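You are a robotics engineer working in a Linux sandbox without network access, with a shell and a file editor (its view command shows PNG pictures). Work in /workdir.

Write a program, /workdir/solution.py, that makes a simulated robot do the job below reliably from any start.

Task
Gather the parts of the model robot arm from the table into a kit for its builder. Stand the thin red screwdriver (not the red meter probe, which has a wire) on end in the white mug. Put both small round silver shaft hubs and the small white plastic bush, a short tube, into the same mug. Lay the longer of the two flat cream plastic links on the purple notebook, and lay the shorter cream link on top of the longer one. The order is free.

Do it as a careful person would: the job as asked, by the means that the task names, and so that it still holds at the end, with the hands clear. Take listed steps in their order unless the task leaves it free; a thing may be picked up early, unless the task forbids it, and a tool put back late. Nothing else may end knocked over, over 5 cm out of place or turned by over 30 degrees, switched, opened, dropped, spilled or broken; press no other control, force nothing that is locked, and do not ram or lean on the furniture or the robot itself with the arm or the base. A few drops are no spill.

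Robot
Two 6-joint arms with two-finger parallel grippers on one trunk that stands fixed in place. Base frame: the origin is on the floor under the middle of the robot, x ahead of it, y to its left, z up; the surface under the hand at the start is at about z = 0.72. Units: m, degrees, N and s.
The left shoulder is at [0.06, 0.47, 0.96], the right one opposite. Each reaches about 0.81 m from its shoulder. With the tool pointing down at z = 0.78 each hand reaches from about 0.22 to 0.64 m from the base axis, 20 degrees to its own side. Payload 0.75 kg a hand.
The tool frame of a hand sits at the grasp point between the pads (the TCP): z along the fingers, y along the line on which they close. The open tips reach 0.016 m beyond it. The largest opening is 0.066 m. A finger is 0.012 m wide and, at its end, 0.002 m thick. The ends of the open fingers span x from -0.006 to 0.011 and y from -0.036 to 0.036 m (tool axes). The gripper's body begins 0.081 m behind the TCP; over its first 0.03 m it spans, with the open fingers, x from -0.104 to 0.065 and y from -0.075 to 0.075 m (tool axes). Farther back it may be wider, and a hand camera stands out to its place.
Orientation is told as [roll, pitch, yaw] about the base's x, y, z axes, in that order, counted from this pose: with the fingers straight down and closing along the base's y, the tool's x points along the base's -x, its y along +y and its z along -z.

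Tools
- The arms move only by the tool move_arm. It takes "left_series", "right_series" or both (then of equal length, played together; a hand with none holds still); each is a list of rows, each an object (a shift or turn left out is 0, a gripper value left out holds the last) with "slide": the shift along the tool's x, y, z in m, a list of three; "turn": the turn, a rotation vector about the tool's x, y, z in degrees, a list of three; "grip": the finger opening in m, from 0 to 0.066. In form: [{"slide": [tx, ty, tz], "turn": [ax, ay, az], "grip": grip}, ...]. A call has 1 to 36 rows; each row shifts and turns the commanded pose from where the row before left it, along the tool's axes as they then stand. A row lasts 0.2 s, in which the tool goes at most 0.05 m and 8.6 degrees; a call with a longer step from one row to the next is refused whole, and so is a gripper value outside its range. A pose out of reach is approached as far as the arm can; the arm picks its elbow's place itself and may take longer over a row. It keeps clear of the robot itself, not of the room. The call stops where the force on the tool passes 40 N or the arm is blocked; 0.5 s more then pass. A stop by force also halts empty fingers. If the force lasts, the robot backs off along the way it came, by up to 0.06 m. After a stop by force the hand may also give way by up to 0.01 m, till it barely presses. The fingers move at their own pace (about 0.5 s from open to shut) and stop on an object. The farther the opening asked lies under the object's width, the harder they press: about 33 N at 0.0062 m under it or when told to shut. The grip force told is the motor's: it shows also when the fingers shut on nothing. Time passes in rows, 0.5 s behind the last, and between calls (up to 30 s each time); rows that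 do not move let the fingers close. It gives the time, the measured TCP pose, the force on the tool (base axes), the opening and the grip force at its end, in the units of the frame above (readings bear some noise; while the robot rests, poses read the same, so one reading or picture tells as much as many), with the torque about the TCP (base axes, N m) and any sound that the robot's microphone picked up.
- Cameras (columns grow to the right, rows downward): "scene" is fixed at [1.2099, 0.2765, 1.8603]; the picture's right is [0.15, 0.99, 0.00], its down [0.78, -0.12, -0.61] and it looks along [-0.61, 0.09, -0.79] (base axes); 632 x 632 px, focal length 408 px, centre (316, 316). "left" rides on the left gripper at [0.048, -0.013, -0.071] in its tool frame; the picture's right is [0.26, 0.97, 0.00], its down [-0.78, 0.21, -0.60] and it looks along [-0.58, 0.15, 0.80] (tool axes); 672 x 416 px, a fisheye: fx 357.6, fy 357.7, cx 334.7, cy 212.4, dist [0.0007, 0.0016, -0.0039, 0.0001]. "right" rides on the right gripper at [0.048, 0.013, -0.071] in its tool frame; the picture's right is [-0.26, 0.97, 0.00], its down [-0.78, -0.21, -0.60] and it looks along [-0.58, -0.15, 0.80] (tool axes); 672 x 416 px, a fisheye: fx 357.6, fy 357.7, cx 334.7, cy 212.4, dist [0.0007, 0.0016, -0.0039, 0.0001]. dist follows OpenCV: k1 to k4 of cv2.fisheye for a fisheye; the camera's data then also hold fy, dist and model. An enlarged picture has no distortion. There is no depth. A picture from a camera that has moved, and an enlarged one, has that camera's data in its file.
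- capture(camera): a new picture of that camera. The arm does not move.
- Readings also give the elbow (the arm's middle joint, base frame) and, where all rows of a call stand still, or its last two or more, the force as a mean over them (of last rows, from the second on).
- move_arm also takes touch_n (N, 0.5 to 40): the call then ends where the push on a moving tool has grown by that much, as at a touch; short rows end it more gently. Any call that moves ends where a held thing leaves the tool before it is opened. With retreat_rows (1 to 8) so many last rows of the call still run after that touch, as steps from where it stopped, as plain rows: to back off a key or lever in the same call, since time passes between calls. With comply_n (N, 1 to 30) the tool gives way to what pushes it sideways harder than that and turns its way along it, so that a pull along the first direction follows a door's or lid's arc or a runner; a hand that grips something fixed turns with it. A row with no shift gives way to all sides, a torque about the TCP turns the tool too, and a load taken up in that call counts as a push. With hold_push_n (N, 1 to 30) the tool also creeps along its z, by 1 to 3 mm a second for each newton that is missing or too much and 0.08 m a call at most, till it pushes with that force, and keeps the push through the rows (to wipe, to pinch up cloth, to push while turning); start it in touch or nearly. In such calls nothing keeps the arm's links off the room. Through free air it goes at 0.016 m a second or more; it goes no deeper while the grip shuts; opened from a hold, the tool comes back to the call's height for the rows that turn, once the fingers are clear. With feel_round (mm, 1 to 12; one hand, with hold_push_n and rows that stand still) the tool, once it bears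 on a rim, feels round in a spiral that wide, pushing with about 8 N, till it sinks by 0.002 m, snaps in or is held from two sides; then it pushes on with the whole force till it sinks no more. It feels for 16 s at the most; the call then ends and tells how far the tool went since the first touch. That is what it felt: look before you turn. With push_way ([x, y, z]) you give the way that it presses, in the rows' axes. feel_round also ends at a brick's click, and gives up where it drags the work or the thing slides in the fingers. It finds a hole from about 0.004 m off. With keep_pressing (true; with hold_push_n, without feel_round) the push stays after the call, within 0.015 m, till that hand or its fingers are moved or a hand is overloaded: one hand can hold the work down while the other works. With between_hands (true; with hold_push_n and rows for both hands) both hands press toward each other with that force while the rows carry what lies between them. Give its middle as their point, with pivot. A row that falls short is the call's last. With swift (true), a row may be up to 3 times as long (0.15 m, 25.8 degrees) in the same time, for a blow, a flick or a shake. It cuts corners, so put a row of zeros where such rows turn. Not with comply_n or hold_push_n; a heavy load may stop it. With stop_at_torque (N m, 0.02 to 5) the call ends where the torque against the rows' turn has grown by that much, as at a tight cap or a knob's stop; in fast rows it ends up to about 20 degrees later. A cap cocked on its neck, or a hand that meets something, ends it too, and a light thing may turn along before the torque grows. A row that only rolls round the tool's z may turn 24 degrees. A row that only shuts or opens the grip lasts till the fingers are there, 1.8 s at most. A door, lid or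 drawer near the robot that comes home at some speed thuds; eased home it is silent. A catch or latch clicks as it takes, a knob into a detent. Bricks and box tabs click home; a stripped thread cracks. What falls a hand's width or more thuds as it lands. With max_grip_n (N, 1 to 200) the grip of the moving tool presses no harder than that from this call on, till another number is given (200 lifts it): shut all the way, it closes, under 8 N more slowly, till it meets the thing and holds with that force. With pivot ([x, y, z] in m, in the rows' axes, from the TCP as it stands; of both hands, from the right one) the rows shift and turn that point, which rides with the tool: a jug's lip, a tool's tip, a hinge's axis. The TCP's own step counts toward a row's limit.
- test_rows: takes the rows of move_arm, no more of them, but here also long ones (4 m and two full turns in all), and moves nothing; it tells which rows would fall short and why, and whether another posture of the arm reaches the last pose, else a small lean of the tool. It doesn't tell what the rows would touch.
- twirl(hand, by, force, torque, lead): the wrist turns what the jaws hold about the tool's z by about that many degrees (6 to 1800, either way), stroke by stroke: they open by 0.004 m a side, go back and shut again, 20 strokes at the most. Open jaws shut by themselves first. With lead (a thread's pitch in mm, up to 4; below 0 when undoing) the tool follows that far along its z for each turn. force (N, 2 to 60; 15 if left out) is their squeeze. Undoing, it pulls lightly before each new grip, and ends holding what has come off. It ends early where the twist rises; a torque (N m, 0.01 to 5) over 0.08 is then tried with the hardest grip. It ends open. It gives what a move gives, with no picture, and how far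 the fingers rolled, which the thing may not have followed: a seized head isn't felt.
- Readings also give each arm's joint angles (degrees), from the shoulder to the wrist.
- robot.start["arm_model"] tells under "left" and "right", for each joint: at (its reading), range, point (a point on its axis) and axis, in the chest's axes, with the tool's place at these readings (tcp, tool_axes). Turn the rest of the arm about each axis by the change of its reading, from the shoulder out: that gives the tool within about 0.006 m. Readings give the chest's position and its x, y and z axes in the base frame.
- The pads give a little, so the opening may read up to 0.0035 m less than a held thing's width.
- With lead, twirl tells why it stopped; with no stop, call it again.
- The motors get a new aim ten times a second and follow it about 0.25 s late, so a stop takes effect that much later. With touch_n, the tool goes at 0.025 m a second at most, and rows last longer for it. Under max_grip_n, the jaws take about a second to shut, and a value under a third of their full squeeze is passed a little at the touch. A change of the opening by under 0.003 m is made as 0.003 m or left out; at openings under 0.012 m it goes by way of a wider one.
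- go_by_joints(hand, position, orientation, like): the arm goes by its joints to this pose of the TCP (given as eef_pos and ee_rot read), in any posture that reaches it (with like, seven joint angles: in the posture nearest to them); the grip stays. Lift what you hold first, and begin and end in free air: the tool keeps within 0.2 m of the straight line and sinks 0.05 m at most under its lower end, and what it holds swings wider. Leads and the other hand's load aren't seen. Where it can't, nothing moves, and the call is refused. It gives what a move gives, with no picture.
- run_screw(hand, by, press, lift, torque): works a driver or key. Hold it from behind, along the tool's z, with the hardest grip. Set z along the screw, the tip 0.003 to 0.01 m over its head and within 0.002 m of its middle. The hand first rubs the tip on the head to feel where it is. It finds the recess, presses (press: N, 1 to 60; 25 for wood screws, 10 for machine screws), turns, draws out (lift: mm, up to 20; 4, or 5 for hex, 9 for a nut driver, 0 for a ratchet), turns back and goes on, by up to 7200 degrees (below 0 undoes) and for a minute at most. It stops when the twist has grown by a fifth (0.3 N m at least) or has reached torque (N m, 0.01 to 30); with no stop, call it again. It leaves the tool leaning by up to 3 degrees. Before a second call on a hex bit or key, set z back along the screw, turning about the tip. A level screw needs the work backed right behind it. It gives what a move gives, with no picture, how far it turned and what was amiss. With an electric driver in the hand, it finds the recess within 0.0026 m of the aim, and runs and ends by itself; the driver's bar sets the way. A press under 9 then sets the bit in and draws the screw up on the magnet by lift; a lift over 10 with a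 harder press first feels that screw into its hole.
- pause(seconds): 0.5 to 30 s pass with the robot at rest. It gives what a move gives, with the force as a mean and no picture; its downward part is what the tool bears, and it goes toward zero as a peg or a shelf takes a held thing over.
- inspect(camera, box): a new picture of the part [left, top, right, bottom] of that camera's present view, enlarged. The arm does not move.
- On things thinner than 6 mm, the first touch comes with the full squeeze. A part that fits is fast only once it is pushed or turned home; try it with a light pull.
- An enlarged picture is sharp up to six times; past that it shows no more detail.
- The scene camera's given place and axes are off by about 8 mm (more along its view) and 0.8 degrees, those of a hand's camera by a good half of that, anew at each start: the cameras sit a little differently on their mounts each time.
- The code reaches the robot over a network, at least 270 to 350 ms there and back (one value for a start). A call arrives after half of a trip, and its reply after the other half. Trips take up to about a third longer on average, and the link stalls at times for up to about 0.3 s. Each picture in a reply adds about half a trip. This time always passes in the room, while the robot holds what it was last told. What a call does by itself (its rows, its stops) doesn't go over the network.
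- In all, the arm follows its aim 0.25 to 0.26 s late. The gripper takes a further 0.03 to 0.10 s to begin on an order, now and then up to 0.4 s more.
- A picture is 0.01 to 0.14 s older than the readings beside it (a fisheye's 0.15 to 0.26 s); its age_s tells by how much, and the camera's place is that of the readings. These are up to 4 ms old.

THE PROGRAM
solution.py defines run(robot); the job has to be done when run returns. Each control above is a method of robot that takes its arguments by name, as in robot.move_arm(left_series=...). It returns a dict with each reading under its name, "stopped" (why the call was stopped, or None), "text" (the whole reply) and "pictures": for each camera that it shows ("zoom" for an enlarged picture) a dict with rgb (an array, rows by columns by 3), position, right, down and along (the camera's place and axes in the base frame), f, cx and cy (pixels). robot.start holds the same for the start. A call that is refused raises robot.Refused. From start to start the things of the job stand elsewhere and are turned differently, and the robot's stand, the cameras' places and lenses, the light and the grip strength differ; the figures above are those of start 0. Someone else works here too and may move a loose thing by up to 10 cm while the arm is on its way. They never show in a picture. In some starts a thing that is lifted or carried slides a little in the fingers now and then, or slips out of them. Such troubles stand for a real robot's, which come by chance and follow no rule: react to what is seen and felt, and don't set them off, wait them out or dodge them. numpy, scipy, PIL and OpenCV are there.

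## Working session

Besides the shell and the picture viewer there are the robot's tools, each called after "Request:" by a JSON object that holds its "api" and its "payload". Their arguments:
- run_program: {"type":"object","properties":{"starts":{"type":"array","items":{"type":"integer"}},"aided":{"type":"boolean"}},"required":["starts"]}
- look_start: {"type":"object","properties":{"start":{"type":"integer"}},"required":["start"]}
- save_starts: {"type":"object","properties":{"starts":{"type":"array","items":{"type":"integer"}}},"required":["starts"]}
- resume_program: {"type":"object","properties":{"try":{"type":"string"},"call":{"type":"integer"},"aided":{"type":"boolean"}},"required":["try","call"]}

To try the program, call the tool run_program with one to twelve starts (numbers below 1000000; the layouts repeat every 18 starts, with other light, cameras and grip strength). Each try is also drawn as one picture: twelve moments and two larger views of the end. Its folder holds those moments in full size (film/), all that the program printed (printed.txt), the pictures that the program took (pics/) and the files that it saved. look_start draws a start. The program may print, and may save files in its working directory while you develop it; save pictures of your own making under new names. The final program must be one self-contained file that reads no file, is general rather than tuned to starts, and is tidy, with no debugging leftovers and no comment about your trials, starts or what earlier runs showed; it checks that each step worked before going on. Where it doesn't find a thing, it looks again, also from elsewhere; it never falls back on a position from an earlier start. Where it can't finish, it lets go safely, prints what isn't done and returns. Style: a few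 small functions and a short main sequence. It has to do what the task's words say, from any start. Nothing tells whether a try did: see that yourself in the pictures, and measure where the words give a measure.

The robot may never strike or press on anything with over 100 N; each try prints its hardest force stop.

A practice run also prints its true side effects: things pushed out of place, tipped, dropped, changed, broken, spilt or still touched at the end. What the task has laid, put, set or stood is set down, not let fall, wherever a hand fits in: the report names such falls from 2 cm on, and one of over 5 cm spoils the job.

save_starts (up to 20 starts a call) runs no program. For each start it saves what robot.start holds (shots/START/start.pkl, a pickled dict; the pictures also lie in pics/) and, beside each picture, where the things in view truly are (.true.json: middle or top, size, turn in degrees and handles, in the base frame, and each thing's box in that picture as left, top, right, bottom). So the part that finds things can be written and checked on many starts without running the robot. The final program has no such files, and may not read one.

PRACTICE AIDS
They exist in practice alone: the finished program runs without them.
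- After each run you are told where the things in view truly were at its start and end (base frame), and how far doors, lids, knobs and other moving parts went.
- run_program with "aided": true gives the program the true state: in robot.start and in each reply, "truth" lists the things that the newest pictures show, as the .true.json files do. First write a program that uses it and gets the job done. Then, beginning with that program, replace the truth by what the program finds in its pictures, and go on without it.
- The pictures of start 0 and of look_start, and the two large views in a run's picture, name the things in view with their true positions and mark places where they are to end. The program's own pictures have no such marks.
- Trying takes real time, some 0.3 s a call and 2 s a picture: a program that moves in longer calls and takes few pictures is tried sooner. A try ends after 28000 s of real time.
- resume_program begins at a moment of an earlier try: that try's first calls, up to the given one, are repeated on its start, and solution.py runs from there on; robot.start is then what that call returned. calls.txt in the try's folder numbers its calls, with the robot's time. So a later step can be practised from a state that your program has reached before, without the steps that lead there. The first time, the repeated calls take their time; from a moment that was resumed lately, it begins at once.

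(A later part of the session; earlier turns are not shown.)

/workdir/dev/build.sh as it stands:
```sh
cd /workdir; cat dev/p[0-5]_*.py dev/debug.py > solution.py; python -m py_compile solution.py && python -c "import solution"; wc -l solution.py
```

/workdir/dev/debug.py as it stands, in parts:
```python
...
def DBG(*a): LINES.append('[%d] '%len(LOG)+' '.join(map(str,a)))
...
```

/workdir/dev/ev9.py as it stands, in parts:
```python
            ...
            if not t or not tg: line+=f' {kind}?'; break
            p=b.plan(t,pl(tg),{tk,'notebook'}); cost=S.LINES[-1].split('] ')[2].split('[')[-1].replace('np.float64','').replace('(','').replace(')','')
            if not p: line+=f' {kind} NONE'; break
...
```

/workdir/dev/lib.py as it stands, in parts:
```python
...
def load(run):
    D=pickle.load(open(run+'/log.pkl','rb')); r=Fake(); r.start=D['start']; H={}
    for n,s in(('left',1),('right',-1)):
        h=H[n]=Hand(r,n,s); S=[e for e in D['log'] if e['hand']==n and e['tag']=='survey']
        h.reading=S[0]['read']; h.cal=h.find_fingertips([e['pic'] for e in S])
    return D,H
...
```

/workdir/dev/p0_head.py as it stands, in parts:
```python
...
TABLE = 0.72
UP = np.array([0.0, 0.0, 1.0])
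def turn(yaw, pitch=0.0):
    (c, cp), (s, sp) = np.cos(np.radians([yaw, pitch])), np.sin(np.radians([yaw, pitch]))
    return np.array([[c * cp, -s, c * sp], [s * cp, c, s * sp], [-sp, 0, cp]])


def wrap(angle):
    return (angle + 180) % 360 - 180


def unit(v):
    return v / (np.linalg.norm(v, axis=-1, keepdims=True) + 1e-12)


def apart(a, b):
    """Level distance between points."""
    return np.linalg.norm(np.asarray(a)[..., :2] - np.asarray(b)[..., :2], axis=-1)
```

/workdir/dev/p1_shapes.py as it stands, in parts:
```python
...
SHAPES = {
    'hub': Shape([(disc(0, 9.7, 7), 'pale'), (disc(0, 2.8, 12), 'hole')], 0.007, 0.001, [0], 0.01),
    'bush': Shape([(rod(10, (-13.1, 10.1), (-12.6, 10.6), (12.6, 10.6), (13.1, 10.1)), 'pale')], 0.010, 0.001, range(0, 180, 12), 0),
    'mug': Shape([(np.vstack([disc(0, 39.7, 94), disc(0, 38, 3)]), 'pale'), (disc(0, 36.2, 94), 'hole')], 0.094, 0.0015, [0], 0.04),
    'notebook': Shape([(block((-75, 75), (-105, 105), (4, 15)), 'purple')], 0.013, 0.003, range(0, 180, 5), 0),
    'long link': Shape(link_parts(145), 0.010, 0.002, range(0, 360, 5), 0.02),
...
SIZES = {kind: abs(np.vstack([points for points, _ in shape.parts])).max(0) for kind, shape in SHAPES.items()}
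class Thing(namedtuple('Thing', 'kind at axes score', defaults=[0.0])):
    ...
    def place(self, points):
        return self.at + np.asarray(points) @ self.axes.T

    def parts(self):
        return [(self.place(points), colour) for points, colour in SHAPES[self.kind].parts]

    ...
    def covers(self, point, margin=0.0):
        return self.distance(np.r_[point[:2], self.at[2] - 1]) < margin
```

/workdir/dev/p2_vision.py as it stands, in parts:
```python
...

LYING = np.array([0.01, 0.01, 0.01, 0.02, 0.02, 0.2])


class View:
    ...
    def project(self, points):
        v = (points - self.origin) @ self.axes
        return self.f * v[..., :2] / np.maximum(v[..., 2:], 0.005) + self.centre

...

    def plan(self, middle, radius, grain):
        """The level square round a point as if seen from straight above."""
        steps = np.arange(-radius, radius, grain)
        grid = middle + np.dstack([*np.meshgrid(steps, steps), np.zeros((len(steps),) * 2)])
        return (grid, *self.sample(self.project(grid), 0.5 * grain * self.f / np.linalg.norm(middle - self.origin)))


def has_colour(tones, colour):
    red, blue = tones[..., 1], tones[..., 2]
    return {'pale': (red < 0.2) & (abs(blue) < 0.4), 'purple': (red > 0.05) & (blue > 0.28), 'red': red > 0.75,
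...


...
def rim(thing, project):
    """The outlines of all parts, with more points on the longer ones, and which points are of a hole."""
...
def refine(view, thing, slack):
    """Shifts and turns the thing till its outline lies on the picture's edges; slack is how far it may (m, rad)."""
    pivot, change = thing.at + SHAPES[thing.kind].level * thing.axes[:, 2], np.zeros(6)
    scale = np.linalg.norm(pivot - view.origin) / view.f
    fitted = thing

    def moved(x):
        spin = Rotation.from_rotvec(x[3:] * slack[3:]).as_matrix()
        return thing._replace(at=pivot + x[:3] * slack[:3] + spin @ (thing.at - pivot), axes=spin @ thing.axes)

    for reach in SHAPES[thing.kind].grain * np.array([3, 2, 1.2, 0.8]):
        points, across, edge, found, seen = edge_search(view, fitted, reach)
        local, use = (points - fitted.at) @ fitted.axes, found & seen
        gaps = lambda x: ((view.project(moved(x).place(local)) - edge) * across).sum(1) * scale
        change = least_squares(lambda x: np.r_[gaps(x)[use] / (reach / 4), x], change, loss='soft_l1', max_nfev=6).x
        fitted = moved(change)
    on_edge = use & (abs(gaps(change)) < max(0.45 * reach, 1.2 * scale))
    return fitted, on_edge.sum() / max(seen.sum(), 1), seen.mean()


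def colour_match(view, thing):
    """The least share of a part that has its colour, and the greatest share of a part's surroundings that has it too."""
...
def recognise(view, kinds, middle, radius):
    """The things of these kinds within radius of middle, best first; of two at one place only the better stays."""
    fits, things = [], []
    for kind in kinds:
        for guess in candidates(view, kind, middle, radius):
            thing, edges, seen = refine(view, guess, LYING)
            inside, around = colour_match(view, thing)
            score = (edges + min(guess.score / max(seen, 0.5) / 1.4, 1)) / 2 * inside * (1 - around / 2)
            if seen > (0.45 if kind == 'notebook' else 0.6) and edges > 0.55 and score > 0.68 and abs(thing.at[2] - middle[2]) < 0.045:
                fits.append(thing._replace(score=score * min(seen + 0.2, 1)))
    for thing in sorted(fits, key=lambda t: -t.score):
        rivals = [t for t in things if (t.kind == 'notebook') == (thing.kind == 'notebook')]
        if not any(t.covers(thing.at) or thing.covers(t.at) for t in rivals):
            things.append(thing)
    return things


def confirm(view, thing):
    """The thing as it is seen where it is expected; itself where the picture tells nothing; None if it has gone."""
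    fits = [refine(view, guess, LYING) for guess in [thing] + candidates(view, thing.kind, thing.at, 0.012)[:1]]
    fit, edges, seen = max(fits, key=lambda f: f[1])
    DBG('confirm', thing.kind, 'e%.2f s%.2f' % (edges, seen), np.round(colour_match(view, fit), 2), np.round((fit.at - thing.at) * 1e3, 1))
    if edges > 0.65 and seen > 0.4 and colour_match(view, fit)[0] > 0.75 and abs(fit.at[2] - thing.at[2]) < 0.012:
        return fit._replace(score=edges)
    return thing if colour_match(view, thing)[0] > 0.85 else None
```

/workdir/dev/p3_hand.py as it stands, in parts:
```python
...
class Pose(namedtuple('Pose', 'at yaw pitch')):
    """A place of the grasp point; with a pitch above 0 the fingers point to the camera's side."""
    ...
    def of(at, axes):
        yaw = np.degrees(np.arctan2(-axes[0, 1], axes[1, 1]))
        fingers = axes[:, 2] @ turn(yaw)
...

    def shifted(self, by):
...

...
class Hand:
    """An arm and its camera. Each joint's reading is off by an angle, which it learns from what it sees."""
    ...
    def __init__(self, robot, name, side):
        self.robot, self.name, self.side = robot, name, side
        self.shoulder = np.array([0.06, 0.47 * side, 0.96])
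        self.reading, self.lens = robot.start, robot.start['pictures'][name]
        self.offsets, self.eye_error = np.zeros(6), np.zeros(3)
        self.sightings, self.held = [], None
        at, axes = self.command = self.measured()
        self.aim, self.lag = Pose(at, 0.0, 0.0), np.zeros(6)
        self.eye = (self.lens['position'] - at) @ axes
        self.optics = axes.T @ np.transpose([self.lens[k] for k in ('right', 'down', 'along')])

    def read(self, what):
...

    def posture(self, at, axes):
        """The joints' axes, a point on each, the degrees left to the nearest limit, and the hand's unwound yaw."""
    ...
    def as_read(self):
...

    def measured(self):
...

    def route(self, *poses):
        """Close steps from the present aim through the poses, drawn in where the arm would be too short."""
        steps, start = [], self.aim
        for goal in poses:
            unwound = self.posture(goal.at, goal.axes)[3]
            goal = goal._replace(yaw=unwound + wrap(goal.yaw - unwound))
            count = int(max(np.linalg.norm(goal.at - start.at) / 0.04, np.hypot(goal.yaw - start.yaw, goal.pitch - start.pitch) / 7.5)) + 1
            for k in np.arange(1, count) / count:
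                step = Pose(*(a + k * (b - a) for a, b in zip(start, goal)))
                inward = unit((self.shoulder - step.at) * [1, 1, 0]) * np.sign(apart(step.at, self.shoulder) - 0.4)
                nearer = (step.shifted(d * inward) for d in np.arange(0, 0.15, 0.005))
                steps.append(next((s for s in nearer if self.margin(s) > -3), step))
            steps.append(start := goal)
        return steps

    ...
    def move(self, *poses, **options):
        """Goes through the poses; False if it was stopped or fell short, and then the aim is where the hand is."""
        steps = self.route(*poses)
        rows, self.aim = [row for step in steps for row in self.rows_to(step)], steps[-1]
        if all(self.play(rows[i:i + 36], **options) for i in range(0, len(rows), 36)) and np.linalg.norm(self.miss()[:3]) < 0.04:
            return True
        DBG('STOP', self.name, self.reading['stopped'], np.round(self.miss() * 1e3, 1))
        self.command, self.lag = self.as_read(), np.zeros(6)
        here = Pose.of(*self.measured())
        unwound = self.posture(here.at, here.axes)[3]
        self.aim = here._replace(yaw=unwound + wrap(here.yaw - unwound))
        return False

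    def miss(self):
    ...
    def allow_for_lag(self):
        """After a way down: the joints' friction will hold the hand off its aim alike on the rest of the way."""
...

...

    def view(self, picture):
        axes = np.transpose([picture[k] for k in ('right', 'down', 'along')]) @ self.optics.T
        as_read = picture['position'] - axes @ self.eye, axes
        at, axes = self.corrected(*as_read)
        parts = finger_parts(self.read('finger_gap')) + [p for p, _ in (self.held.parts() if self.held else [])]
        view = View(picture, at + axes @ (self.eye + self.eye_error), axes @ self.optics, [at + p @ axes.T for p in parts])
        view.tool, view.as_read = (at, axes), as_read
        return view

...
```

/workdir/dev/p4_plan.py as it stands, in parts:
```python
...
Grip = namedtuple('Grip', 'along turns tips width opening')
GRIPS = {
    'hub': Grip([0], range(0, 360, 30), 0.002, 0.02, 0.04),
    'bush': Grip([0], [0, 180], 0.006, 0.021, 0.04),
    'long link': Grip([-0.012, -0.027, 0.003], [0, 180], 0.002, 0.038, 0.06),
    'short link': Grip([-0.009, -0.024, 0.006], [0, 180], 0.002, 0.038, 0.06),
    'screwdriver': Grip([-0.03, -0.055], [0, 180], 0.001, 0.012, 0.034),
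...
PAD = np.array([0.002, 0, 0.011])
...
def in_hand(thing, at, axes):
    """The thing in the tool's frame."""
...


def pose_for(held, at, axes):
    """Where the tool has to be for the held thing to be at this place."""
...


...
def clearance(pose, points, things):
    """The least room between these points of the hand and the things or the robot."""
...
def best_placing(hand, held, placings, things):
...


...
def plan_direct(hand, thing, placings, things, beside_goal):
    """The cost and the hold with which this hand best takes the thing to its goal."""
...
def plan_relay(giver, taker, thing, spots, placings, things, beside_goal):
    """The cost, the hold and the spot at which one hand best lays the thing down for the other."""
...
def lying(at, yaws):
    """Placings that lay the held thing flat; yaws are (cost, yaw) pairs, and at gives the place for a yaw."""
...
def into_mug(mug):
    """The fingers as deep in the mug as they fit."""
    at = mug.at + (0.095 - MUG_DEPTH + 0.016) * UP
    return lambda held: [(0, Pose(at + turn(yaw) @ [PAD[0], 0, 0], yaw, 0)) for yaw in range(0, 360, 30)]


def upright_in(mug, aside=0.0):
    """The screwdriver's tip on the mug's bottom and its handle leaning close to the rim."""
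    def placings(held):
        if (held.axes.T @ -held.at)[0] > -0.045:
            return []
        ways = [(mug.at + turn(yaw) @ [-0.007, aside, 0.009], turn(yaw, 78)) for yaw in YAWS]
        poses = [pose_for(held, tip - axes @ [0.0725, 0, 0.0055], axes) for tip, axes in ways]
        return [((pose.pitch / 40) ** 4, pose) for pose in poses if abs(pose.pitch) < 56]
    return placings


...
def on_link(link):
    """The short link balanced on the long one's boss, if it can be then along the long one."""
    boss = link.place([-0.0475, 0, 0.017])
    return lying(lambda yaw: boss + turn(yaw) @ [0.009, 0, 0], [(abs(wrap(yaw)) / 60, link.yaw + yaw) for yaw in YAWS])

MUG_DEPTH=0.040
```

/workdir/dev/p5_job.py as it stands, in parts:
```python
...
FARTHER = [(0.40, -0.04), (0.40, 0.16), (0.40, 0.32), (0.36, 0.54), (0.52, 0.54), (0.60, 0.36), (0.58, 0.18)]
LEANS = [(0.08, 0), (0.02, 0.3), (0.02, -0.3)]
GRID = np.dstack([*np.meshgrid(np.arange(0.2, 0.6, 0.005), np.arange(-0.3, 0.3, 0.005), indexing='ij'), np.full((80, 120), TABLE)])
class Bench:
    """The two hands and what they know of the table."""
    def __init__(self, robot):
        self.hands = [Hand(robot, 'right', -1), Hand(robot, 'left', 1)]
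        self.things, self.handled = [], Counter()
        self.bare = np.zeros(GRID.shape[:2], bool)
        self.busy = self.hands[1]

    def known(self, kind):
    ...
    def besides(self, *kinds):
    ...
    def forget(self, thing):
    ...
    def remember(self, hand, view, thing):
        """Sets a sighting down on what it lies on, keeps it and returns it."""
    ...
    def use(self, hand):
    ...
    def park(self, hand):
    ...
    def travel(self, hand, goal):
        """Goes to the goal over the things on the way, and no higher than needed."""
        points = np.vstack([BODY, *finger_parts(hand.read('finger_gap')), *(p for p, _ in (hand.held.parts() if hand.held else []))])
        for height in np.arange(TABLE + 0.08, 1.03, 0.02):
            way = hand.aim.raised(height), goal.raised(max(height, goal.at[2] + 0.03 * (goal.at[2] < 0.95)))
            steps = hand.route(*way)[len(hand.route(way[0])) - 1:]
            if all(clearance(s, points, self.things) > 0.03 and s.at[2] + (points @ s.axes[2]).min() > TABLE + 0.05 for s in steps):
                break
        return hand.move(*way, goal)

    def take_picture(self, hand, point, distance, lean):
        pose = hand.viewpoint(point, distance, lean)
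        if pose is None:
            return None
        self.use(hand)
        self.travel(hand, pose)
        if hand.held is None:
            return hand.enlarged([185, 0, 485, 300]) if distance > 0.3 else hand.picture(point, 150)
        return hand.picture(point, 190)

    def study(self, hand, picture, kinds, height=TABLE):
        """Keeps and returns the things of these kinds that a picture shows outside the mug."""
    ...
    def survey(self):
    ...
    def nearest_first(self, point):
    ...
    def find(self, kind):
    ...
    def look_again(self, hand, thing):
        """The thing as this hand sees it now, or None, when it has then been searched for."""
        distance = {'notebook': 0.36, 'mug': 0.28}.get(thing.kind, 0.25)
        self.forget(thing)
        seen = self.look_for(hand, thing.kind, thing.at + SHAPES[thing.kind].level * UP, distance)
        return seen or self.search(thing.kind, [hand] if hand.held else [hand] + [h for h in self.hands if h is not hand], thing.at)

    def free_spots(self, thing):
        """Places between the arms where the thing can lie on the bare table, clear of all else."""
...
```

Request:
{"api": "run_program", "payload": {"starts": [18], "aided": true}}

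```text
start 18: the program ran to its end; ended at 329 s after 148 calls; force stops 0; side effects: none; picture: runs/008_start18/film.png
truly, at the start (base frame, m): insulated screwdriver middle [0.379, 0.519, 0.726], turned -104.0 degrees; mug middle [0.426, -0.323, 0.767], turned 168.0 degrees; motor stand middle [0.797, 0.954, 0.799], turned -98.0 degrees; shaft hub middle [0.328, -0.004, 0.726], turned -18.0 degrees; shaft hub middle [0.281, 0.031, 0.726], turned -165.0 degrees; nylon bush middle [0.345, -0.179, 0.73], turned 94.0 degrees; long link middle [0.371, 0.213, 0.728], turned -82.0 degrees; notebook middle [0.499, -0.025, 0.728], turned 173.0 degrees; short link middle [0.461, 0.293, 0.728], turned 90.0 degrees; circuit board middle [0.57, 0.21, 0.726], turned -85.0 degrees; spray button middle [0.74, -0.13, 0.844], slid to -0.0 (shut 0.0, open 0.006); iron cord middle [0.682, -0.009, 0.726]; wiring sheet middle [0.6, -0.28, 0.72], its own corners [[0.534, -0.17, 0.72], [0.519, -0.38, 0.721], [0.666, -0.39, 0.721], [0.681, -0.18, 0.72]], 100% lying open
truly, at the end (base frame, m): insulated screwdriver middle [0.445, -0.346, 0.792], turned -21.0 degrees; mug middle [0.426, -0.323, 0.767], turned 162.0 degrees; motor stand middle [0.797, 0.954, 0.799], turned -98.0 degrees; shaft hub middle [0.428, -0.321, 0.733], turned -23.0 degrees; shaft hub middle [0.439, -0.333, 0.738], turned -155.0 degrees; nylon bush middle [0.449, -0.306, 0.74], turned 10.0 degrees; long link middle [0.498, -0.025, 0.743], turned -81.0 degrees; notebook middle [0.499, -0.025, 0.728], turned 173.0 degrees; short link middle [0.49, 0.012, 0.76], turned -82.0 degrees; wiring sheet middle [0.6, -0.28, 0.72], its own corners [[0.534, -0.17, 0.72], [0.519, -0.38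, 0.721], [0.666, -0.39, 0.721], [0.681, -0.18, 0.72]], 100% lying open
truly, parts that move: spray button slides from 0 (shut) to 6 (open) mm: -0 at the start, -0 to -0 on the way, -0 at the end; enter key slides from 0 (shut) to 2 (open) mm: -0 at the start, -0 to -0 on the way, -0 at the end; space bar slides from 0 (shut) to 2 (open) mm: -0 at the start, -0 to -0 on the way, -0 at the end; kitchen scale tare button slides from 0 (shut) to 2 (open) mm: -0 at the start, -0 to -0 on the way, -0 at the end; top pedestal drawer slides from 0 (shut) to 455 (open) mm: 0 at the start, 0 to 0 on the way, 0 at the end; printed wheel turns from 0 (shut) to 360 (open) degrees: 0 at the start, 0 to 0 on the way, 0 at the end
```

```bash
cd /workdir; cat runs/008_start18/dbg.txt | sed 's/np.float64//g'
```

```text
[6] right eye [ 1.5 -0.6  0.7] offsets [ 0.4  0.1  0.1 -1.1 -0.2 -2.2]
[12] left eye [-2.4  2.3  5.7] offsets [-0.2  0.  -0.2  0.4  1.3 -2.1]
[12] plan hub [ 0.324 -0.005  0.72 ] 0 [(0.0), inf] right None
[13] plan hub [ 0.329 -0.006  0.72 ] 0 [(0.0), inf] right None
[14] confirm hub e1.00 s1.00 [1. 0.] [ 0.6 -1.2 -3.5]
[14] pick hub yaw -0 pitch -0 miss [-0.1 -0.1 -0.8] [ 0.2 -0.3 -0.1]
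[14] gap 0.0182
[15] confirm mug e0.85 s0.68 [1.   0.28] [-1.9 -1.5  1.1]
[15] STOP right stopped in row 2 (right hand): the force on the tool changed by as much as was asked; the commanded pose now lies on the row's line, as far along as the tool got [-2.6 -1.6  1.1 -7.7 15.   2.5]
[15] place hub yaw 0 pitch 0 miss [-2.6 -1.6 -0.9] 0.0182
[15] plan hub [0.283 0.029 0.72 ] 1 [(0.0), inf] right None
[16] plan hub [0.281 0.029 0.72 ] 1 [(0.1), inf] right None
[17] confirm hub e1.00 s1.00 [1.   0.03] [ 1.7 -3.2 -3.9]
[17] pick hub yaw 0 pitch -0 miss [ 0.   0.4 -0.4] [ 0.4 -0.1  0. ]
[17] gap 0.0182
[18] confirm mug e0.85 s0.68 [1.   0.28] [-2.4 -2.6  1. ]
[18] STOP right stopped in row 1 (right hand): the force on the tool changed by as much as was asked; the commanded pose now lies on the row's line, as far along as the tool got [-3.  -1.8 34.1 -5.2 21.6 -1.7]
[18] place hub yaw 0 pitch 0 miss [-3.  -1.8 32.1] 0.0182
[18] plan bush [ 0.349 -0.177  0.72 ] 94 [(0.0), inf] right None
[19] plan bush [ 0.345 -0.182  0.72 ] 94 [(0.0), inf] right None
[20] confirm bush e1.00 s1.00 [1. 0.] [ 0.5 -0.  -0.7]
[20] pick bush yaw 94 pitch -0 miss [-1.6  1.5 -1.8] [-0.3  0.7 -0.2]
[20] gap 0.0195
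[21] confirm mug e0.88 s0.66 [1.   0.36] [0.2 1.4 0.4]
[21] place bush yaw 90 pitch 0 miss [ 1.1  0.8 -0.7] 0.0195
[21] plan long link [0.368 0.211 0.72 ] -81 [inf, (1.2)] left None
[22] plan long link [0.368 0.213 0.72 ] -82 [inf, (1.1)] left None
[23] confirm long link e0.95 s1.00 [1.   0.24] [-0.9  0.8 -1.6]
[23] STOP left stopped in row 1 (left hand): the force on the tool changed by as much as was asked; the commanded pose now lies on the row's line, as far along as the tool got [-3.1  1.5 -1.2 -2.1 10.5 -0.2]
[23] pick long link yaw 98 pitch 30 miss [ 1.9  2.8 -1.2] [-0.1  0.6 -0. ]
[23] gap 0.0381
[24] confirm notebook e1.00 s0.20 [0.91 0.  ] [-0.7 -1.7 -3.4]
[24] STOP left stopped in row 1 (left hand): the force on the tool changed by as much as was asked; the commanded pose now lies on the row's line, as far along as the tool got [-0.2 -1.1  1.9 -6.   0.   3.6]
[24] place long link yaw 98 pitch 30 miss [-0.2 -1.1 -0.1] 0.0381
[25] plan short link [0.458 0.293 0.72 ] 90 [inf, (0.4)] left None
[26] plan short link [0.457 0.293 0.72 ] 90 [inf, (0.5)] left None
[27] confirm short link e1.00 s1.00 [1. 0.] [-0.4 -0.4 -0.4]
[27] pick short link yaw -90 pitch 20 miss [ 0.2  0.7 -1.2] [ 0.  -0.1  0.1]
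[27] gap 0.0384
[28] confirm long link e0.00 s0.00 [1. 0.] [0. 0. 0.]
[28] STOP left stopped in row 1 (left hand): the force on the tool changed by as much as was asked; the commanded pose now lies on the row's line, as far along as the tool got [-0.8 -0.3  8.6  1.3  3.4  0.4]
[28] place short link yaw 99 pitch 20 miss [-0.8 -0.3  6.6] 0.0384
[28] plan screwdriver [0.376 0.519 0.72 ] -15 [inf, inf, (5.2)] left (array([0.32, 0.  , 0.72]), 90)
[29] plan screwdriver [0.375 0.519 0.72 ] -14 [inf, inf, (5.2)] left (array([0.32, 0.  , 0.72]), 90)
[30] confirm screwdriver e0.91 s1.00 [0.93 0.  ] [-0.1 -0.6 -0.5]
[30] STOP left stopped in row 1 (left hand): the force on the tool changed by as much as was asked; the commanded pose now lies on the row's line, as far along as the tool got [-2.5  0.2 -0.5  3.1  2.5  5.3]
[30] pick screwdriver yaw -14 pitch 10 miss [-2.5 -0.4 -0.5] [ 0.1 -0.  -0. ]
[30] gap 0.0102
[30] STOP left stopped in row 1 (left hand): the force on the tool changed by as much as was asked; the commanded pose now lies on the row's line, as far along as the tool got [ 1.3 -0.2  2.4  0.9  0.9  3.2]
[30] place screwdriver yaw 90 pitch 10 miss [ 1.3 -0.2  0.4] 0.0102
[30] plan screwdriver [ 0.321 -0.     0.72 ] 90 [(3.2), inf] right None
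[31] plan screwdriver [ 0.327 -0.003  0.72 ] 91 [(3.2), inf] right None
[32] confirm screwdriver e0.93 s0.87 [0.99 0.  ] [-1.7  3.7 -1.2]
[32] pick screwdriver yaw -89 pitch 40 miss [ 1.5 -0.3 -1.2] [-0.2  0.4 -0.5]
[32] gap 0.0115
[33] confirm mug e0.00 s0.00 [1. 0.] [0. 0. 0.]
[33] place screwdriver yaw -90 pitch -38 miss [ 1.8 -1.4 -2.2] 0.0115
```

View /workdir/runs/008_start18/film.png

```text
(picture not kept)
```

```bash
cd /workdir; cat > dev/tr.py <<'E'
import sys,pickle,numpy as np
D=pickle.load(open(sys.argv[1]+'/log2.pkl','rb')); last={}
N=['shaft hub','nylon bush','mug','notebook','long link','short link','insulated screwdriver']
for k,e in enumerate(D['log']):
    for t in e['truth'] or []:
        if t['name'] in N:
            v=(*t['centre'],t['yaw'],t['tilt']); S=last.setdefault(t['name'],[])
            if not any(np.abs(np.subtract(v,s)/[.0015,.0015,.0015,1.5,1.5]).max()<1 for s in S):
                S.append(v)
                if k>=12: print(k+1,t['name'],v,t['foot_top_z'])
E
cat > dev/pics.py <<'E'
import sys,pickle,cv2,numpy as np
sys.path.insert(0,'/workdir'); from solution import *
class Fake: pass
run,cols,w=sys.argv[1],int(sys.argv[2]),int(sys.argv[3]); D=pickle.load(open(run+'/log2.pkl','rb')); ims=[]
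r=Fake(); r.start=D['start']
for k in map(int,sys.argv[4:]):
    e=D['log'][k-1 if k>0 else k]; p=dict(e['pic']); p['rgb']=cv2.imdecode(p['rgb'],1)
    h=Hand(r,e['hand'],1 if e['hand']=='left' else -1); h.reading,h.offsets,h.eye_error,h.held=e['read'],e['offsets'],e['eye'],e['held'] and Thing(*e['held'])
    v=h.view(p); im=p['rgb'][...,::-1].copy()
    cv2.drawContours(im,cv2.findContours(v.clear.astype(np.uint8),cv2.RETR_LIST,cv2.CHAIN_APPROX_NONE)[0],-1,(255,128,0),1)
    if h.held:
        t=Thing(h.held.kind,v.tool[0]+v.tool[1]@h.held.at,v.tool[1]@h.held.axes)
        for q in v.project(rim(t,v.project)[0]): cv2.circle(im,tuple(np.round(q).astype(int)),2,(0,255,0),-1)
    im=cv2.resize(im,(w,w),interpolation=cv2.INTER_AREA); cv2.putText(im,str(k),(3,14),0,.5,(0,255,255),1); ims.append(im)
ims+=[ims[0]*0]*(-len(ims)%cols)
cv2.imwrite('/workdir/dev/m0.png',np.vstack([np.hstack(ims[i:i+cols]) for i in range(0,len(ims),cols)]))
E
python dev/tr.py runs/008_start18; python dev/pics.py runs/008_start18 4 420 15 21 24 25 28 33 34 35
```

```text
15 shaft hub (0.445, -0.326, 0.856, -17.0, 0) [0.85, 0.862]
16 mug (0.426, -0.324, 0.767, 165.0, 0) [0.72, 0.815]
16 shaft hub (0.441, -0.331, 0.733, -19.0, 0) [0.727, 0.739]
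18 shaft hub (0.443, -0.325, 0.863, -166.0, 0) [0.857, 0.869]
19 shaft hub (0.441, -0.331, 0.745, -166.0, 0) [0.739, 0.751]
21 nylon bush (0.443, -0.328, 0.863, 90.0, 2) [0.853, 0.874]
22 mug (0.426, -0.323, 0.767, 162.0, 0) [0.72, 0.815]
22 shaft hub (0.44, -0.33, 0.733, -22.0, 0) [0.727, 0.739]
22 shaft hub (0.44, -0.33, 0.745, -169.0, 0) [0.739, 0.751]
22 nylon bush (0.449, -0.306, 0.74, 3.0, 90) [0.727, 0.753]
24 long link (0.5, -0.019, 0.781, -81.0, 1) [0.77, 0.791]
25 long link (0.498, -0.025, 0.743, -81.0, 1) [0.734, 0.753]
28 short link (0.498, 0.012, 0.803, -81.0, 1) [0.794, 0.812]
29 short link (0.49, 0.012, 0.76, -82.0, 1) [0.751, 0.77]
31 insulated screwdriver (0.328, 0.002, 0.726, 0.0, 30) [0.717, 0.734]
33 insulated screwdriver (0.441, -0.342, 0.92, -29.0, 79) [0.847, 0.992]
34 insulated screwdriver (0.445, -0.346, 0.792, -21.0, 64) [0.724, 0.86]
34 shaft hub (0.428, -0.321, 0.733, -23.0, 0) [0.727, 0.739]
34 shaft hub (0.439, -0.333, 0.738, -155.0, 40) [0.725, 0.751]
34 nylon bush (0.449, -0.306, 0.74, 10.0, 90) [0.727, 0.753]
```

View /workdir/dev/m0.png

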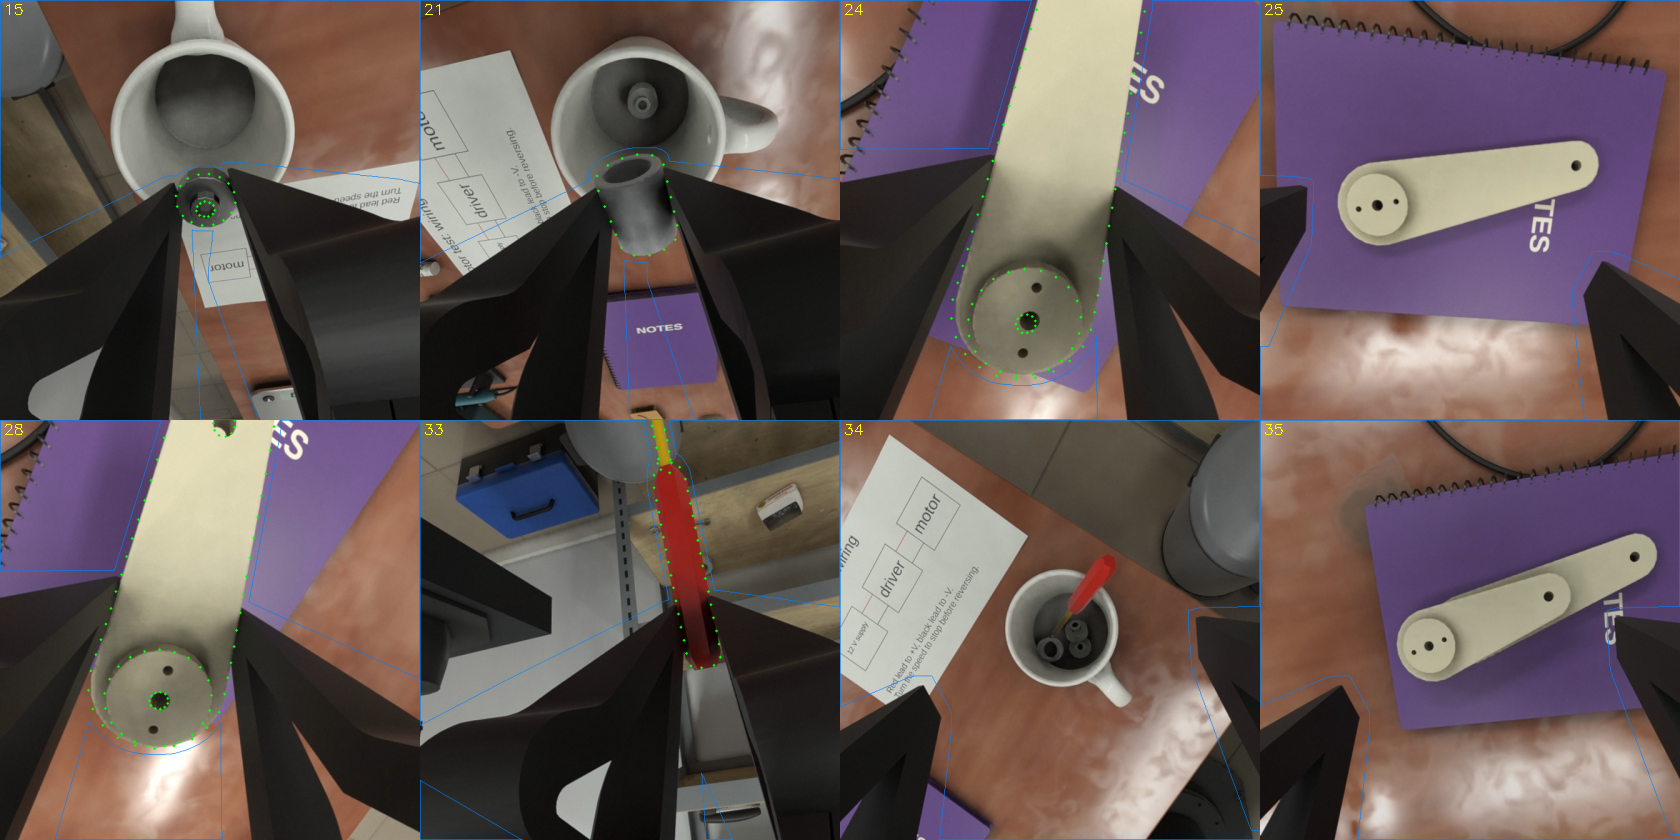

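```bash
cd /workdir; python - <<'E'
s=open('dev/p2_vision.py').read()
s=s.replace("LYING = np.array([0.01, 0.01, 0.01, 0.02, 0.02, 0.2])","LYING = np.array([0.01, 0.01, 0.01, 0.02, 0.02, 0.2])\nGRIPPED = np.array([0.01, 0.001, 0.003, 0.02, 0.15, 0.03])")
s=s.replace("""        spin = Rotation.from_rotvec(x[3:] * slack[3:]).as_matrix()
        return thing._replace(at=pivot + x[:3] * slack[:3] + spin @ (thing.at - pivot), axes=spin @ thing.axes)
""","""        shift, spin = np.split(x * slack, 2)
        axes = thing.axes @ Rotation.from_rotvec(spin).as_matrix()
        return thing._replace(at=thing.at + thing.axes @ (pivot + shift) - axes @ pivot, axes=axes)
""").replace("""    pivot, change = thing.at + SHAPES[thing.kind].level * thing.axes[:, 2], np.zeros(6)
    scale = np.linalg.norm(pivot - view.origin) / view.f
""","""    pivot, change = SHAPES[thing.kind].level * UP, np.zeros(6)
    scale = np.linalg.norm(thing.place(pivot) - view.origin) / view.f
""")
s=s.replace("""    return thing if colour_match(view, thing)[0] > 0.85 else None
""","""    inside, around = colour_match(view, thing)
    return thing if inside > 0.85 and (around < 0.2 or thing.kind != 'notebook') else None


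def find_held(view, held):
    \"\"\"Where a thing lies in the fingers, as it may have slid or swivelled between the pads.\"\"\"
    at, axes = view.tool
    best = 0.6, held
    for swivel, slide in itertools.product((0, -8, 8, -16, 16, -25, 25), (0, -0.007, 0.007, -0.014, 0.014, -0.021, 0.021)):
        spin = turn(0, swivel)
        guess = Thing(held.kind, at + axes @ (PAD + spin @ (held.place([slide, 0, 0]) - PAD)), axes @ spin @ held.axes)
        fit, edges, seen = refine(view, guess, GRIPPED)
        if edges > best[0] and seen > 0.2:
            best = edges, in_hand(fit, at, axes)
        if best[0] > 0.85:
            break
    DBG('held', held.kind, 'e%.2f' % best[0], swivel, slide, np.round((best[1].at - held.at) @ held.axes * 1e3, 1), np.round(Rotation.from_matrix(held.axes.T @ best[1].axes).as_rotvec(degrees=True), 1))
    return best[1]
""")
open('dev/p2_vision.py','w').write(s)

s=open('dev/p3_hand.py').read()
s=s.replace("""        at, axes = self.command = self.measured()
        self.aim, self.lag = Pose(at, 0.0, 0.0), np.zeros(6)
""","""        self.start_afresh()
        at, axes = self.as_read()
""")
s=s.replace("""        self.command, self.lag = self.as_read(), np.zeros(6)
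        here = Pose.of(*self.measured())
        unwound = self.posture(here.at, here.axes)[3]
        self.aim = here._replace(yaw=unwound + wrap(here.yaw - unwound))
        return False
""","""        self.start_afresh()
        return False

    def start_afresh(self):
        self.command, self.lag = self.as_read(), np.zeros(6)
        self.aim = self.unwound(Pose.of(*self.measured()))

    def unwound(self, pose):
        \"\"\"The same pose with the yaw that the wrist can reach without passing its stop.\"\"\"
        yaw = self.posture(pose.at, pose.axes)[3]
        return pose._replace(yaw=yaw + wrap(pose.yaw - yaw))

    def lower(self, pose):
        \"\"\"Sinks gently to a pose and returns by how much it has stayed above it.\"\"\"
        for height in (0.02, 0):
            for _ in range(3):
                before = self.measured()[0][2]
                if self.move(pose.shifted(height * UP), touch_n=10) or not 0.003 < min(before - self.aim.at[2], self.aim.at[2] - pose.at[2] - height):
                    break
            above = self.measured()[0][2] - pose.at[2]
            if above > height + 0.008:
                break
            if height:
                self.allow_for_lag()
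        return above
""")
s=s.replace("""        for goal in poses:
            unwound = self.posture(goal.at, goal.axes)[3]
            goal = goal._replace(yaw=unwound + wrap(goal.yaw - unwound))
""","""        for goal in map(self.unwound, poses):
""")
s=s.replace("def view(self, picture):","def view(self, picture, hide_held=True):").replace("(self.held.parts() if self.held else [])]\n        view","(self.held.parts() if self.held and hide_held else [])]\n        view")
s=s.replace("self.reading['stopped'], np.round","str(self.reading['stopped'])[29:75], np.round")
open('dev/p3_hand.py','w').write(s)

s=open('dev/p4_plan.py').read()
s=s.replace("'hub': Grip([0], range(0, 360, 30), 0.002,","'hub': Grip([0], range(0, 360, 30), 0.003,")
s=s.replace("""    at = mug.at + (0.095 - MUG_DEPTH + 0.016) * UP
    return lambda held: [(0, Pose(at + turn(yaw) @ [PAD[0], 0, 0], yaw, 0)) for yaw in range(0, 360, 30)]
""","""    return lambda held: [(0, Pose(mug.at + turn(yaw) @ [PAD[0], 0, 0.072 + GRIPS[held.kind].tips], yaw, 0)) for yaw in range(0, 360, 30)]
""").replace("\nMUG_DEPTH=0.040\n","")
s=s.replace("def upright_in(mug, aside=0.0):","def upright_in(mug):").replace("[-0.007, aside, 0.009], turn(yaw, 78))","[-0.018, 0, 0.007], turn(yaw, 83.5))").replace("(pose.pitch / 40) ** 4","(pose.pitch / 45) ** 4").replace("abs(pose.pitch) < 56","abs(pose.pitch) < 58")
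s=s.replace("abs(wrap(yaw)) / 60","abs(wrap(yaw)) / 40")
open('dev/p4_plan.py','w').write(s)

s=open('dev/p5_job.py').read()
s=s.replace("self.things, self.handled = [], Counter()","self.things, self.tall, self.handled = [], [], Counter()").replace("clearance(s, points, self.things) > 0.03","clearance(s, points, self.things + self.tall) > 0.03")
a=s.index('    def plan(self'); 
s=s[:a]+'''    def plan(self, hands, thing, placings, supports):
        """The hand, its hold, and the spot to lay the thing on first if no hand can take it all the way."""
        others = [t for t in self.things if t is not thing]
        beside_goal = [t for t in others if t.kind not in supports]
        plans = [(*plan_direct(hand, thing, placings, others, beside_goal), None, hand) for hand in hands]
        if min(plan[0] for plan in plans) > 6:
            for giver in hands:
                cost, held, spot = plan_relay(giver, self.other(giver), thing, self.free_spots(thing), placings, others, beside_goal)
                plans.append((cost + 2, held, spot, giver))
        cost, held, spot, hand = min(plans, key=lambda plan: plan[0])
        DBG('plan', thing.kind, np.round(thing.at, 3), round(thing.yaw), [round(float(p[0]), 1) for p in plans], hand.name, spot and (np.round(spot.at[:2], 2), round(spot.yaw)))
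        return (hand, held, spot) if cost < np.inf else None

    def other(self, hand):
        return self.hands[hand is self.hands[0]]

    def hover(self, hand, pose, thing):
        """Comes down to a pose over a thing and returns the thing as it is seen from there, or None if it has gone."""
        if not self.travel(hand, pose):
            return None
        hand.allow_for_lag()
        picture = hand.picture(thing.place(SHAPES[thing.kind].level * UP), 110 if thing.kind in SMALL else 200)
        if hand.held and hand.held.kind not in SMALL:
            hand.held = find_held(hand.view(picture, hide_held=False), hand.held)
        view = hand.view(picture)
        seen = thing if hand.held and hand.held.kind == thing.kind else confirm(view, thing)
        return seen if seen is None or seen is thing else self.remember(hand, view, seen)

    def pick(self, hand, thing, held):
        grip = GRIPS[thing.kind]
        hand.grip(grip.opening)
        thing = self.hover(hand, pose_for(held, thing.at, thing.axes).shifted(0.04 * UP), thing)
        if thing is None:
            return False
        pose = pose_for(held, thing.at, thing.axes)
        above = hand.lower(pose)
        at, axes = hand.measured()
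        DBG('pick', thing.kind, 'yaw %.0f pitch %.0f' % (pose.yaw, pose.pitch), 'miss', np.round((at - pose.at) @ turn(pose.yaw) * 1e3, 1))
        self.handled[thing.kind] += 1
        if above < 0.004 and abs(hand.grip(0) - grip.width) < 0.007:
            hand.held = held._replace(at=in_hand(thing, at, axes).at * [1, 0, 1])
            self.forget(thing)
        else:
            DBG('MISSED', above, hand.read('finger_gap'))
            hand.grip(grip.opening)
        hand.move(hand.aim.shifted(0.05 * UP))
        return self.still_holds(hand)

    def still_holds(self, hand):
        """False if the fingers are empty; what has slipped out is then expected under the hand."""
        if hand.held and hand.reading['stopped']:
            hand.grip(0)
        if hand.held and hand.read('finger_gap') < GRIPS[hand.held.kind].width / 3:
            DBG('LOST', hand.held.kind, np.round(hand.measured()[0], 3))
            self.things.append(Thing(hand.held.kind, np.r_[hand.measured()[0][:2], TABLE], np.eye(3), 1.0))
            hand.held = None
        return hand.held is not None

    def set_down(self, hand, target, placings_on, height):
        """Brings the held thing over its goal, checks that the target is still there, and lowers it; True if it is down."""
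        refused = []
        for _ in range(5):
            others = self.besides(target.kind, 'notebook') if target.kind != hand.held.kind else self.things
            choose = lambda at: best_placing(hand, hand.held, lambda held: [
                (cost + 9 * sum(abs(wrap(pose.yaw - yaw)) < 40 for yaw in refused), pose) for cost, pose in placings_on(at)(held)], others)[1]
            if choose(target) is None:
                return False
            seen = self.hover(hand, choose(target).shifted(height * UP), target)
            if not self.still_holds(hand):
                return False
            if seen and (pose := choose(seen)) and apart(pose.at, hand.aim.at) < 0.015 and abs(wrap(pose.yaw - hand.aim.yaw)) < 10:
                above = hand.lower(pose.shifted(-0.002 * UP))
                DBG('place', hand.held.kind, 'yaw %.0f pitch %.0f' % (pose.yaw, pose.pitch), 'miss', np.round((hand.measured()[0] - pose.at) * 1e3, 1), hand.read('finger_gap'))
                if not self.still_holds(hand) or above < 0.009:
                    return hand.held is not None
                refused.append(pose.yaw)
                hand.move(pose.shifted(height * UP))
                seen = seen if target.kind == hand.held.kind else None
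            target = seen or (target if target.kind == hand.held.kind else self.look_again(hand, target))
            if target is None or not self.still_holds(hand):
                return False
        return False

    def let_go(self, hand, upright=False):
        """Opens the fingers a little, draws them out, and returns the thing where it was left."""
        held, (at, axes) = hand.held, hand.measured()
        hand.grip(GRIPS[held.kind].width + (0.003 if held.kind in SMALL else 0.016))
        hand.held = None
        hand.move(hand.aim.shifted(0.06 * (unit(UP - axes[:, 2]) if upright else UP)))
        return Thing(held.kind, at + axes @ held.at, turn(Thing(held.kind, at, axes @ held.axes).yaw), 1.0)

    def lay_at(self, hand, spot):
        if self.set_down(hand, spot, lambda s: lying(lambda yaw: s.at, [(0, s.yaw)]), 0.04) or hand.held and not hand.lower(pose_for(hand.held, spot.at, spot.axes)) is None:
            self.things.append(self.let_go(hand))

    def bring(self, kind, target_kind, placings_on):
        """One try at taking a thing to its goal, or to a spot for the other hand; True if it was let go at its goal."""
        supports = {target_kind, 'notebook'}
        expected, target = self.find(kind), self.find(target_kind)
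        plan = expected and target and self.plan(self.hands, expected, placings_on(target), supports)
        thing = expected and self.look_again(plan[0] if plan else self.nearest_first(expected.at)[0], expected)
        if not (plan and thing) or self.busy is not plan[0] or apart(thing.at, expected.at) > 0.02:
            return False
        plan = self.plan([self.busy], thing, placings_on(target), supports)
        if not plan or not self.pick(plan[0], thing, plan[1]):
            return False
        hand, _, spot = plan
        if not spot and kind == 'screwdriver':
            target = self.look_again(hand, target)
        height = 0.12 if kind == 'screwdriver' else 0.08 if kind in SMALL else 0.04
        if not spot and target and self.still_holds(hand) and self.set_down(hand, target, placings_on, height):
            left = self.let_go(hand, upright=kind == 'screwdriver')
            self.things += [left] if target_kind != 'mug' else []
            self.tall = [target._replace(at=target.at + 0.06 * UP)] if kind == 'screwdriver' else self.tall
            return True
        if self.still_holds(hand):
            self.lay_at(hand, spot or thing)
        return False

    def link_lies(self, kind, height):
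        """Whether the link is seen over the notebook, so high above its cover."""
        link, notebook = self.known(kind), self.known('notebook')
        if not (link and notebook and notebook.covers(link.at, 0.03)):
            return False
        notebook = self.look_again(self.hands[0], notebook)
        link = self.look_again(self.hands[0], link)
        DBG('check', kind, link and np.round(link.at, 4))
        if not (link and notebook):
            return False
        ends = link.place(np.outer([-0.05, 0.05], [1, 0, 0]) * (height == 0))
        return all(notebook.covers(end) for end in ends) and abs(link.at[2] - TABLE - SIZES['notebook'][2] - height) < 0.008

    def screwdriver_stands(self):
        """Whether the red handle is seen in the mouth of the mug."""
        mug, hand = self.known('mug'), self.hands[0]
        picture = self.tall and mug and self.take_picture(hand, mug.at + 0.095 * UP, 0.29, LEANS[0])
        if not picture:
            return False
        mug = (self.study(hand, picture, ['mug']) or [mug])[0]
        grid, tones, seen = hand.view(picture).plan(mug.at + 0.095 * UP, 0.045, 0.001)
        red = (seen & has_colour(tones, 'red') & (apart(grid, mug.at) < 0.042)).sum()
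        DBG('red', red)
        return red > 40


def run(robot):
    bench = Bench(robot)
    bench.survey()
    undone = [kind for kind in ('hub', 'hub', 'bush') if not any(bench.bring(kind, 'mug', into_mug) for _ in range(TRIES))]
    steps = [('long link', 'notebook', on_notebook, lambda: bench.link_lies('long link', 0)),
             ('short link', 'long link', on_link, lambda: bench.link_lies('short link', 0.017)),
             ('screwdriver', 'mug', upright_in, bench.screwdriver_stands)]
    for kind, target, placings, done in steps:
        if not any(bench.bring(kind, target, placings) and done() for _ in range(TRIES)):
            undone.append(kind)
    bench.park(bench.busy)
    print('Not done: ' + ', '.join(undone) if undone else 'The kit is complete.')
'''
s=s.replace("LEANS = [","SMALL = ('hub', 'bush')\nTRIES = 8\nLEANS = [")
s=s.replace("""        self.use(hand)
        self.travel(hand, pose)
""","""        self.use(hand)
        if hand.held is None and hand.read('finger_gap') < 0.06:
            hand.grip(0.066)
        self.travel(hand, pose)
""")
s=s.replace("[hand] + [h for h in self.hands if h is not hand]","[hand, self.other(hand)]")
open('dev/p5_job.py','w').write(s)
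E
sed -i 's/p=b.plan(t,/p=b.plan(b.hands,t,/' dev/ev9.py; sh dev/build.sh; python dev/ev9.py 3 12 | cut -c1-250
```

```text
962 solution.py
3: | hub r-0 0.0 | hub r-0 0.0 | bus r10 2.6 | lon l-0 2.2>(0.32,0.00,90) | lon r-0 0.2 y-105 | sho l30 5.4>(0.36,0.00,-90) | sho r-0 0.2 y0 | scr l10 14.3>(0.36,0.06,90) | scr r40 3.3 3s
12: | hub r20 0.3 | hub r-0 0.0 | bus r-0 0.0 | lon l30 1.7 y-165 | sho l40 5.8 y-150 | scr l10 5.3>(0.30,-0.03,90) | scr r40 3.3 1s
```

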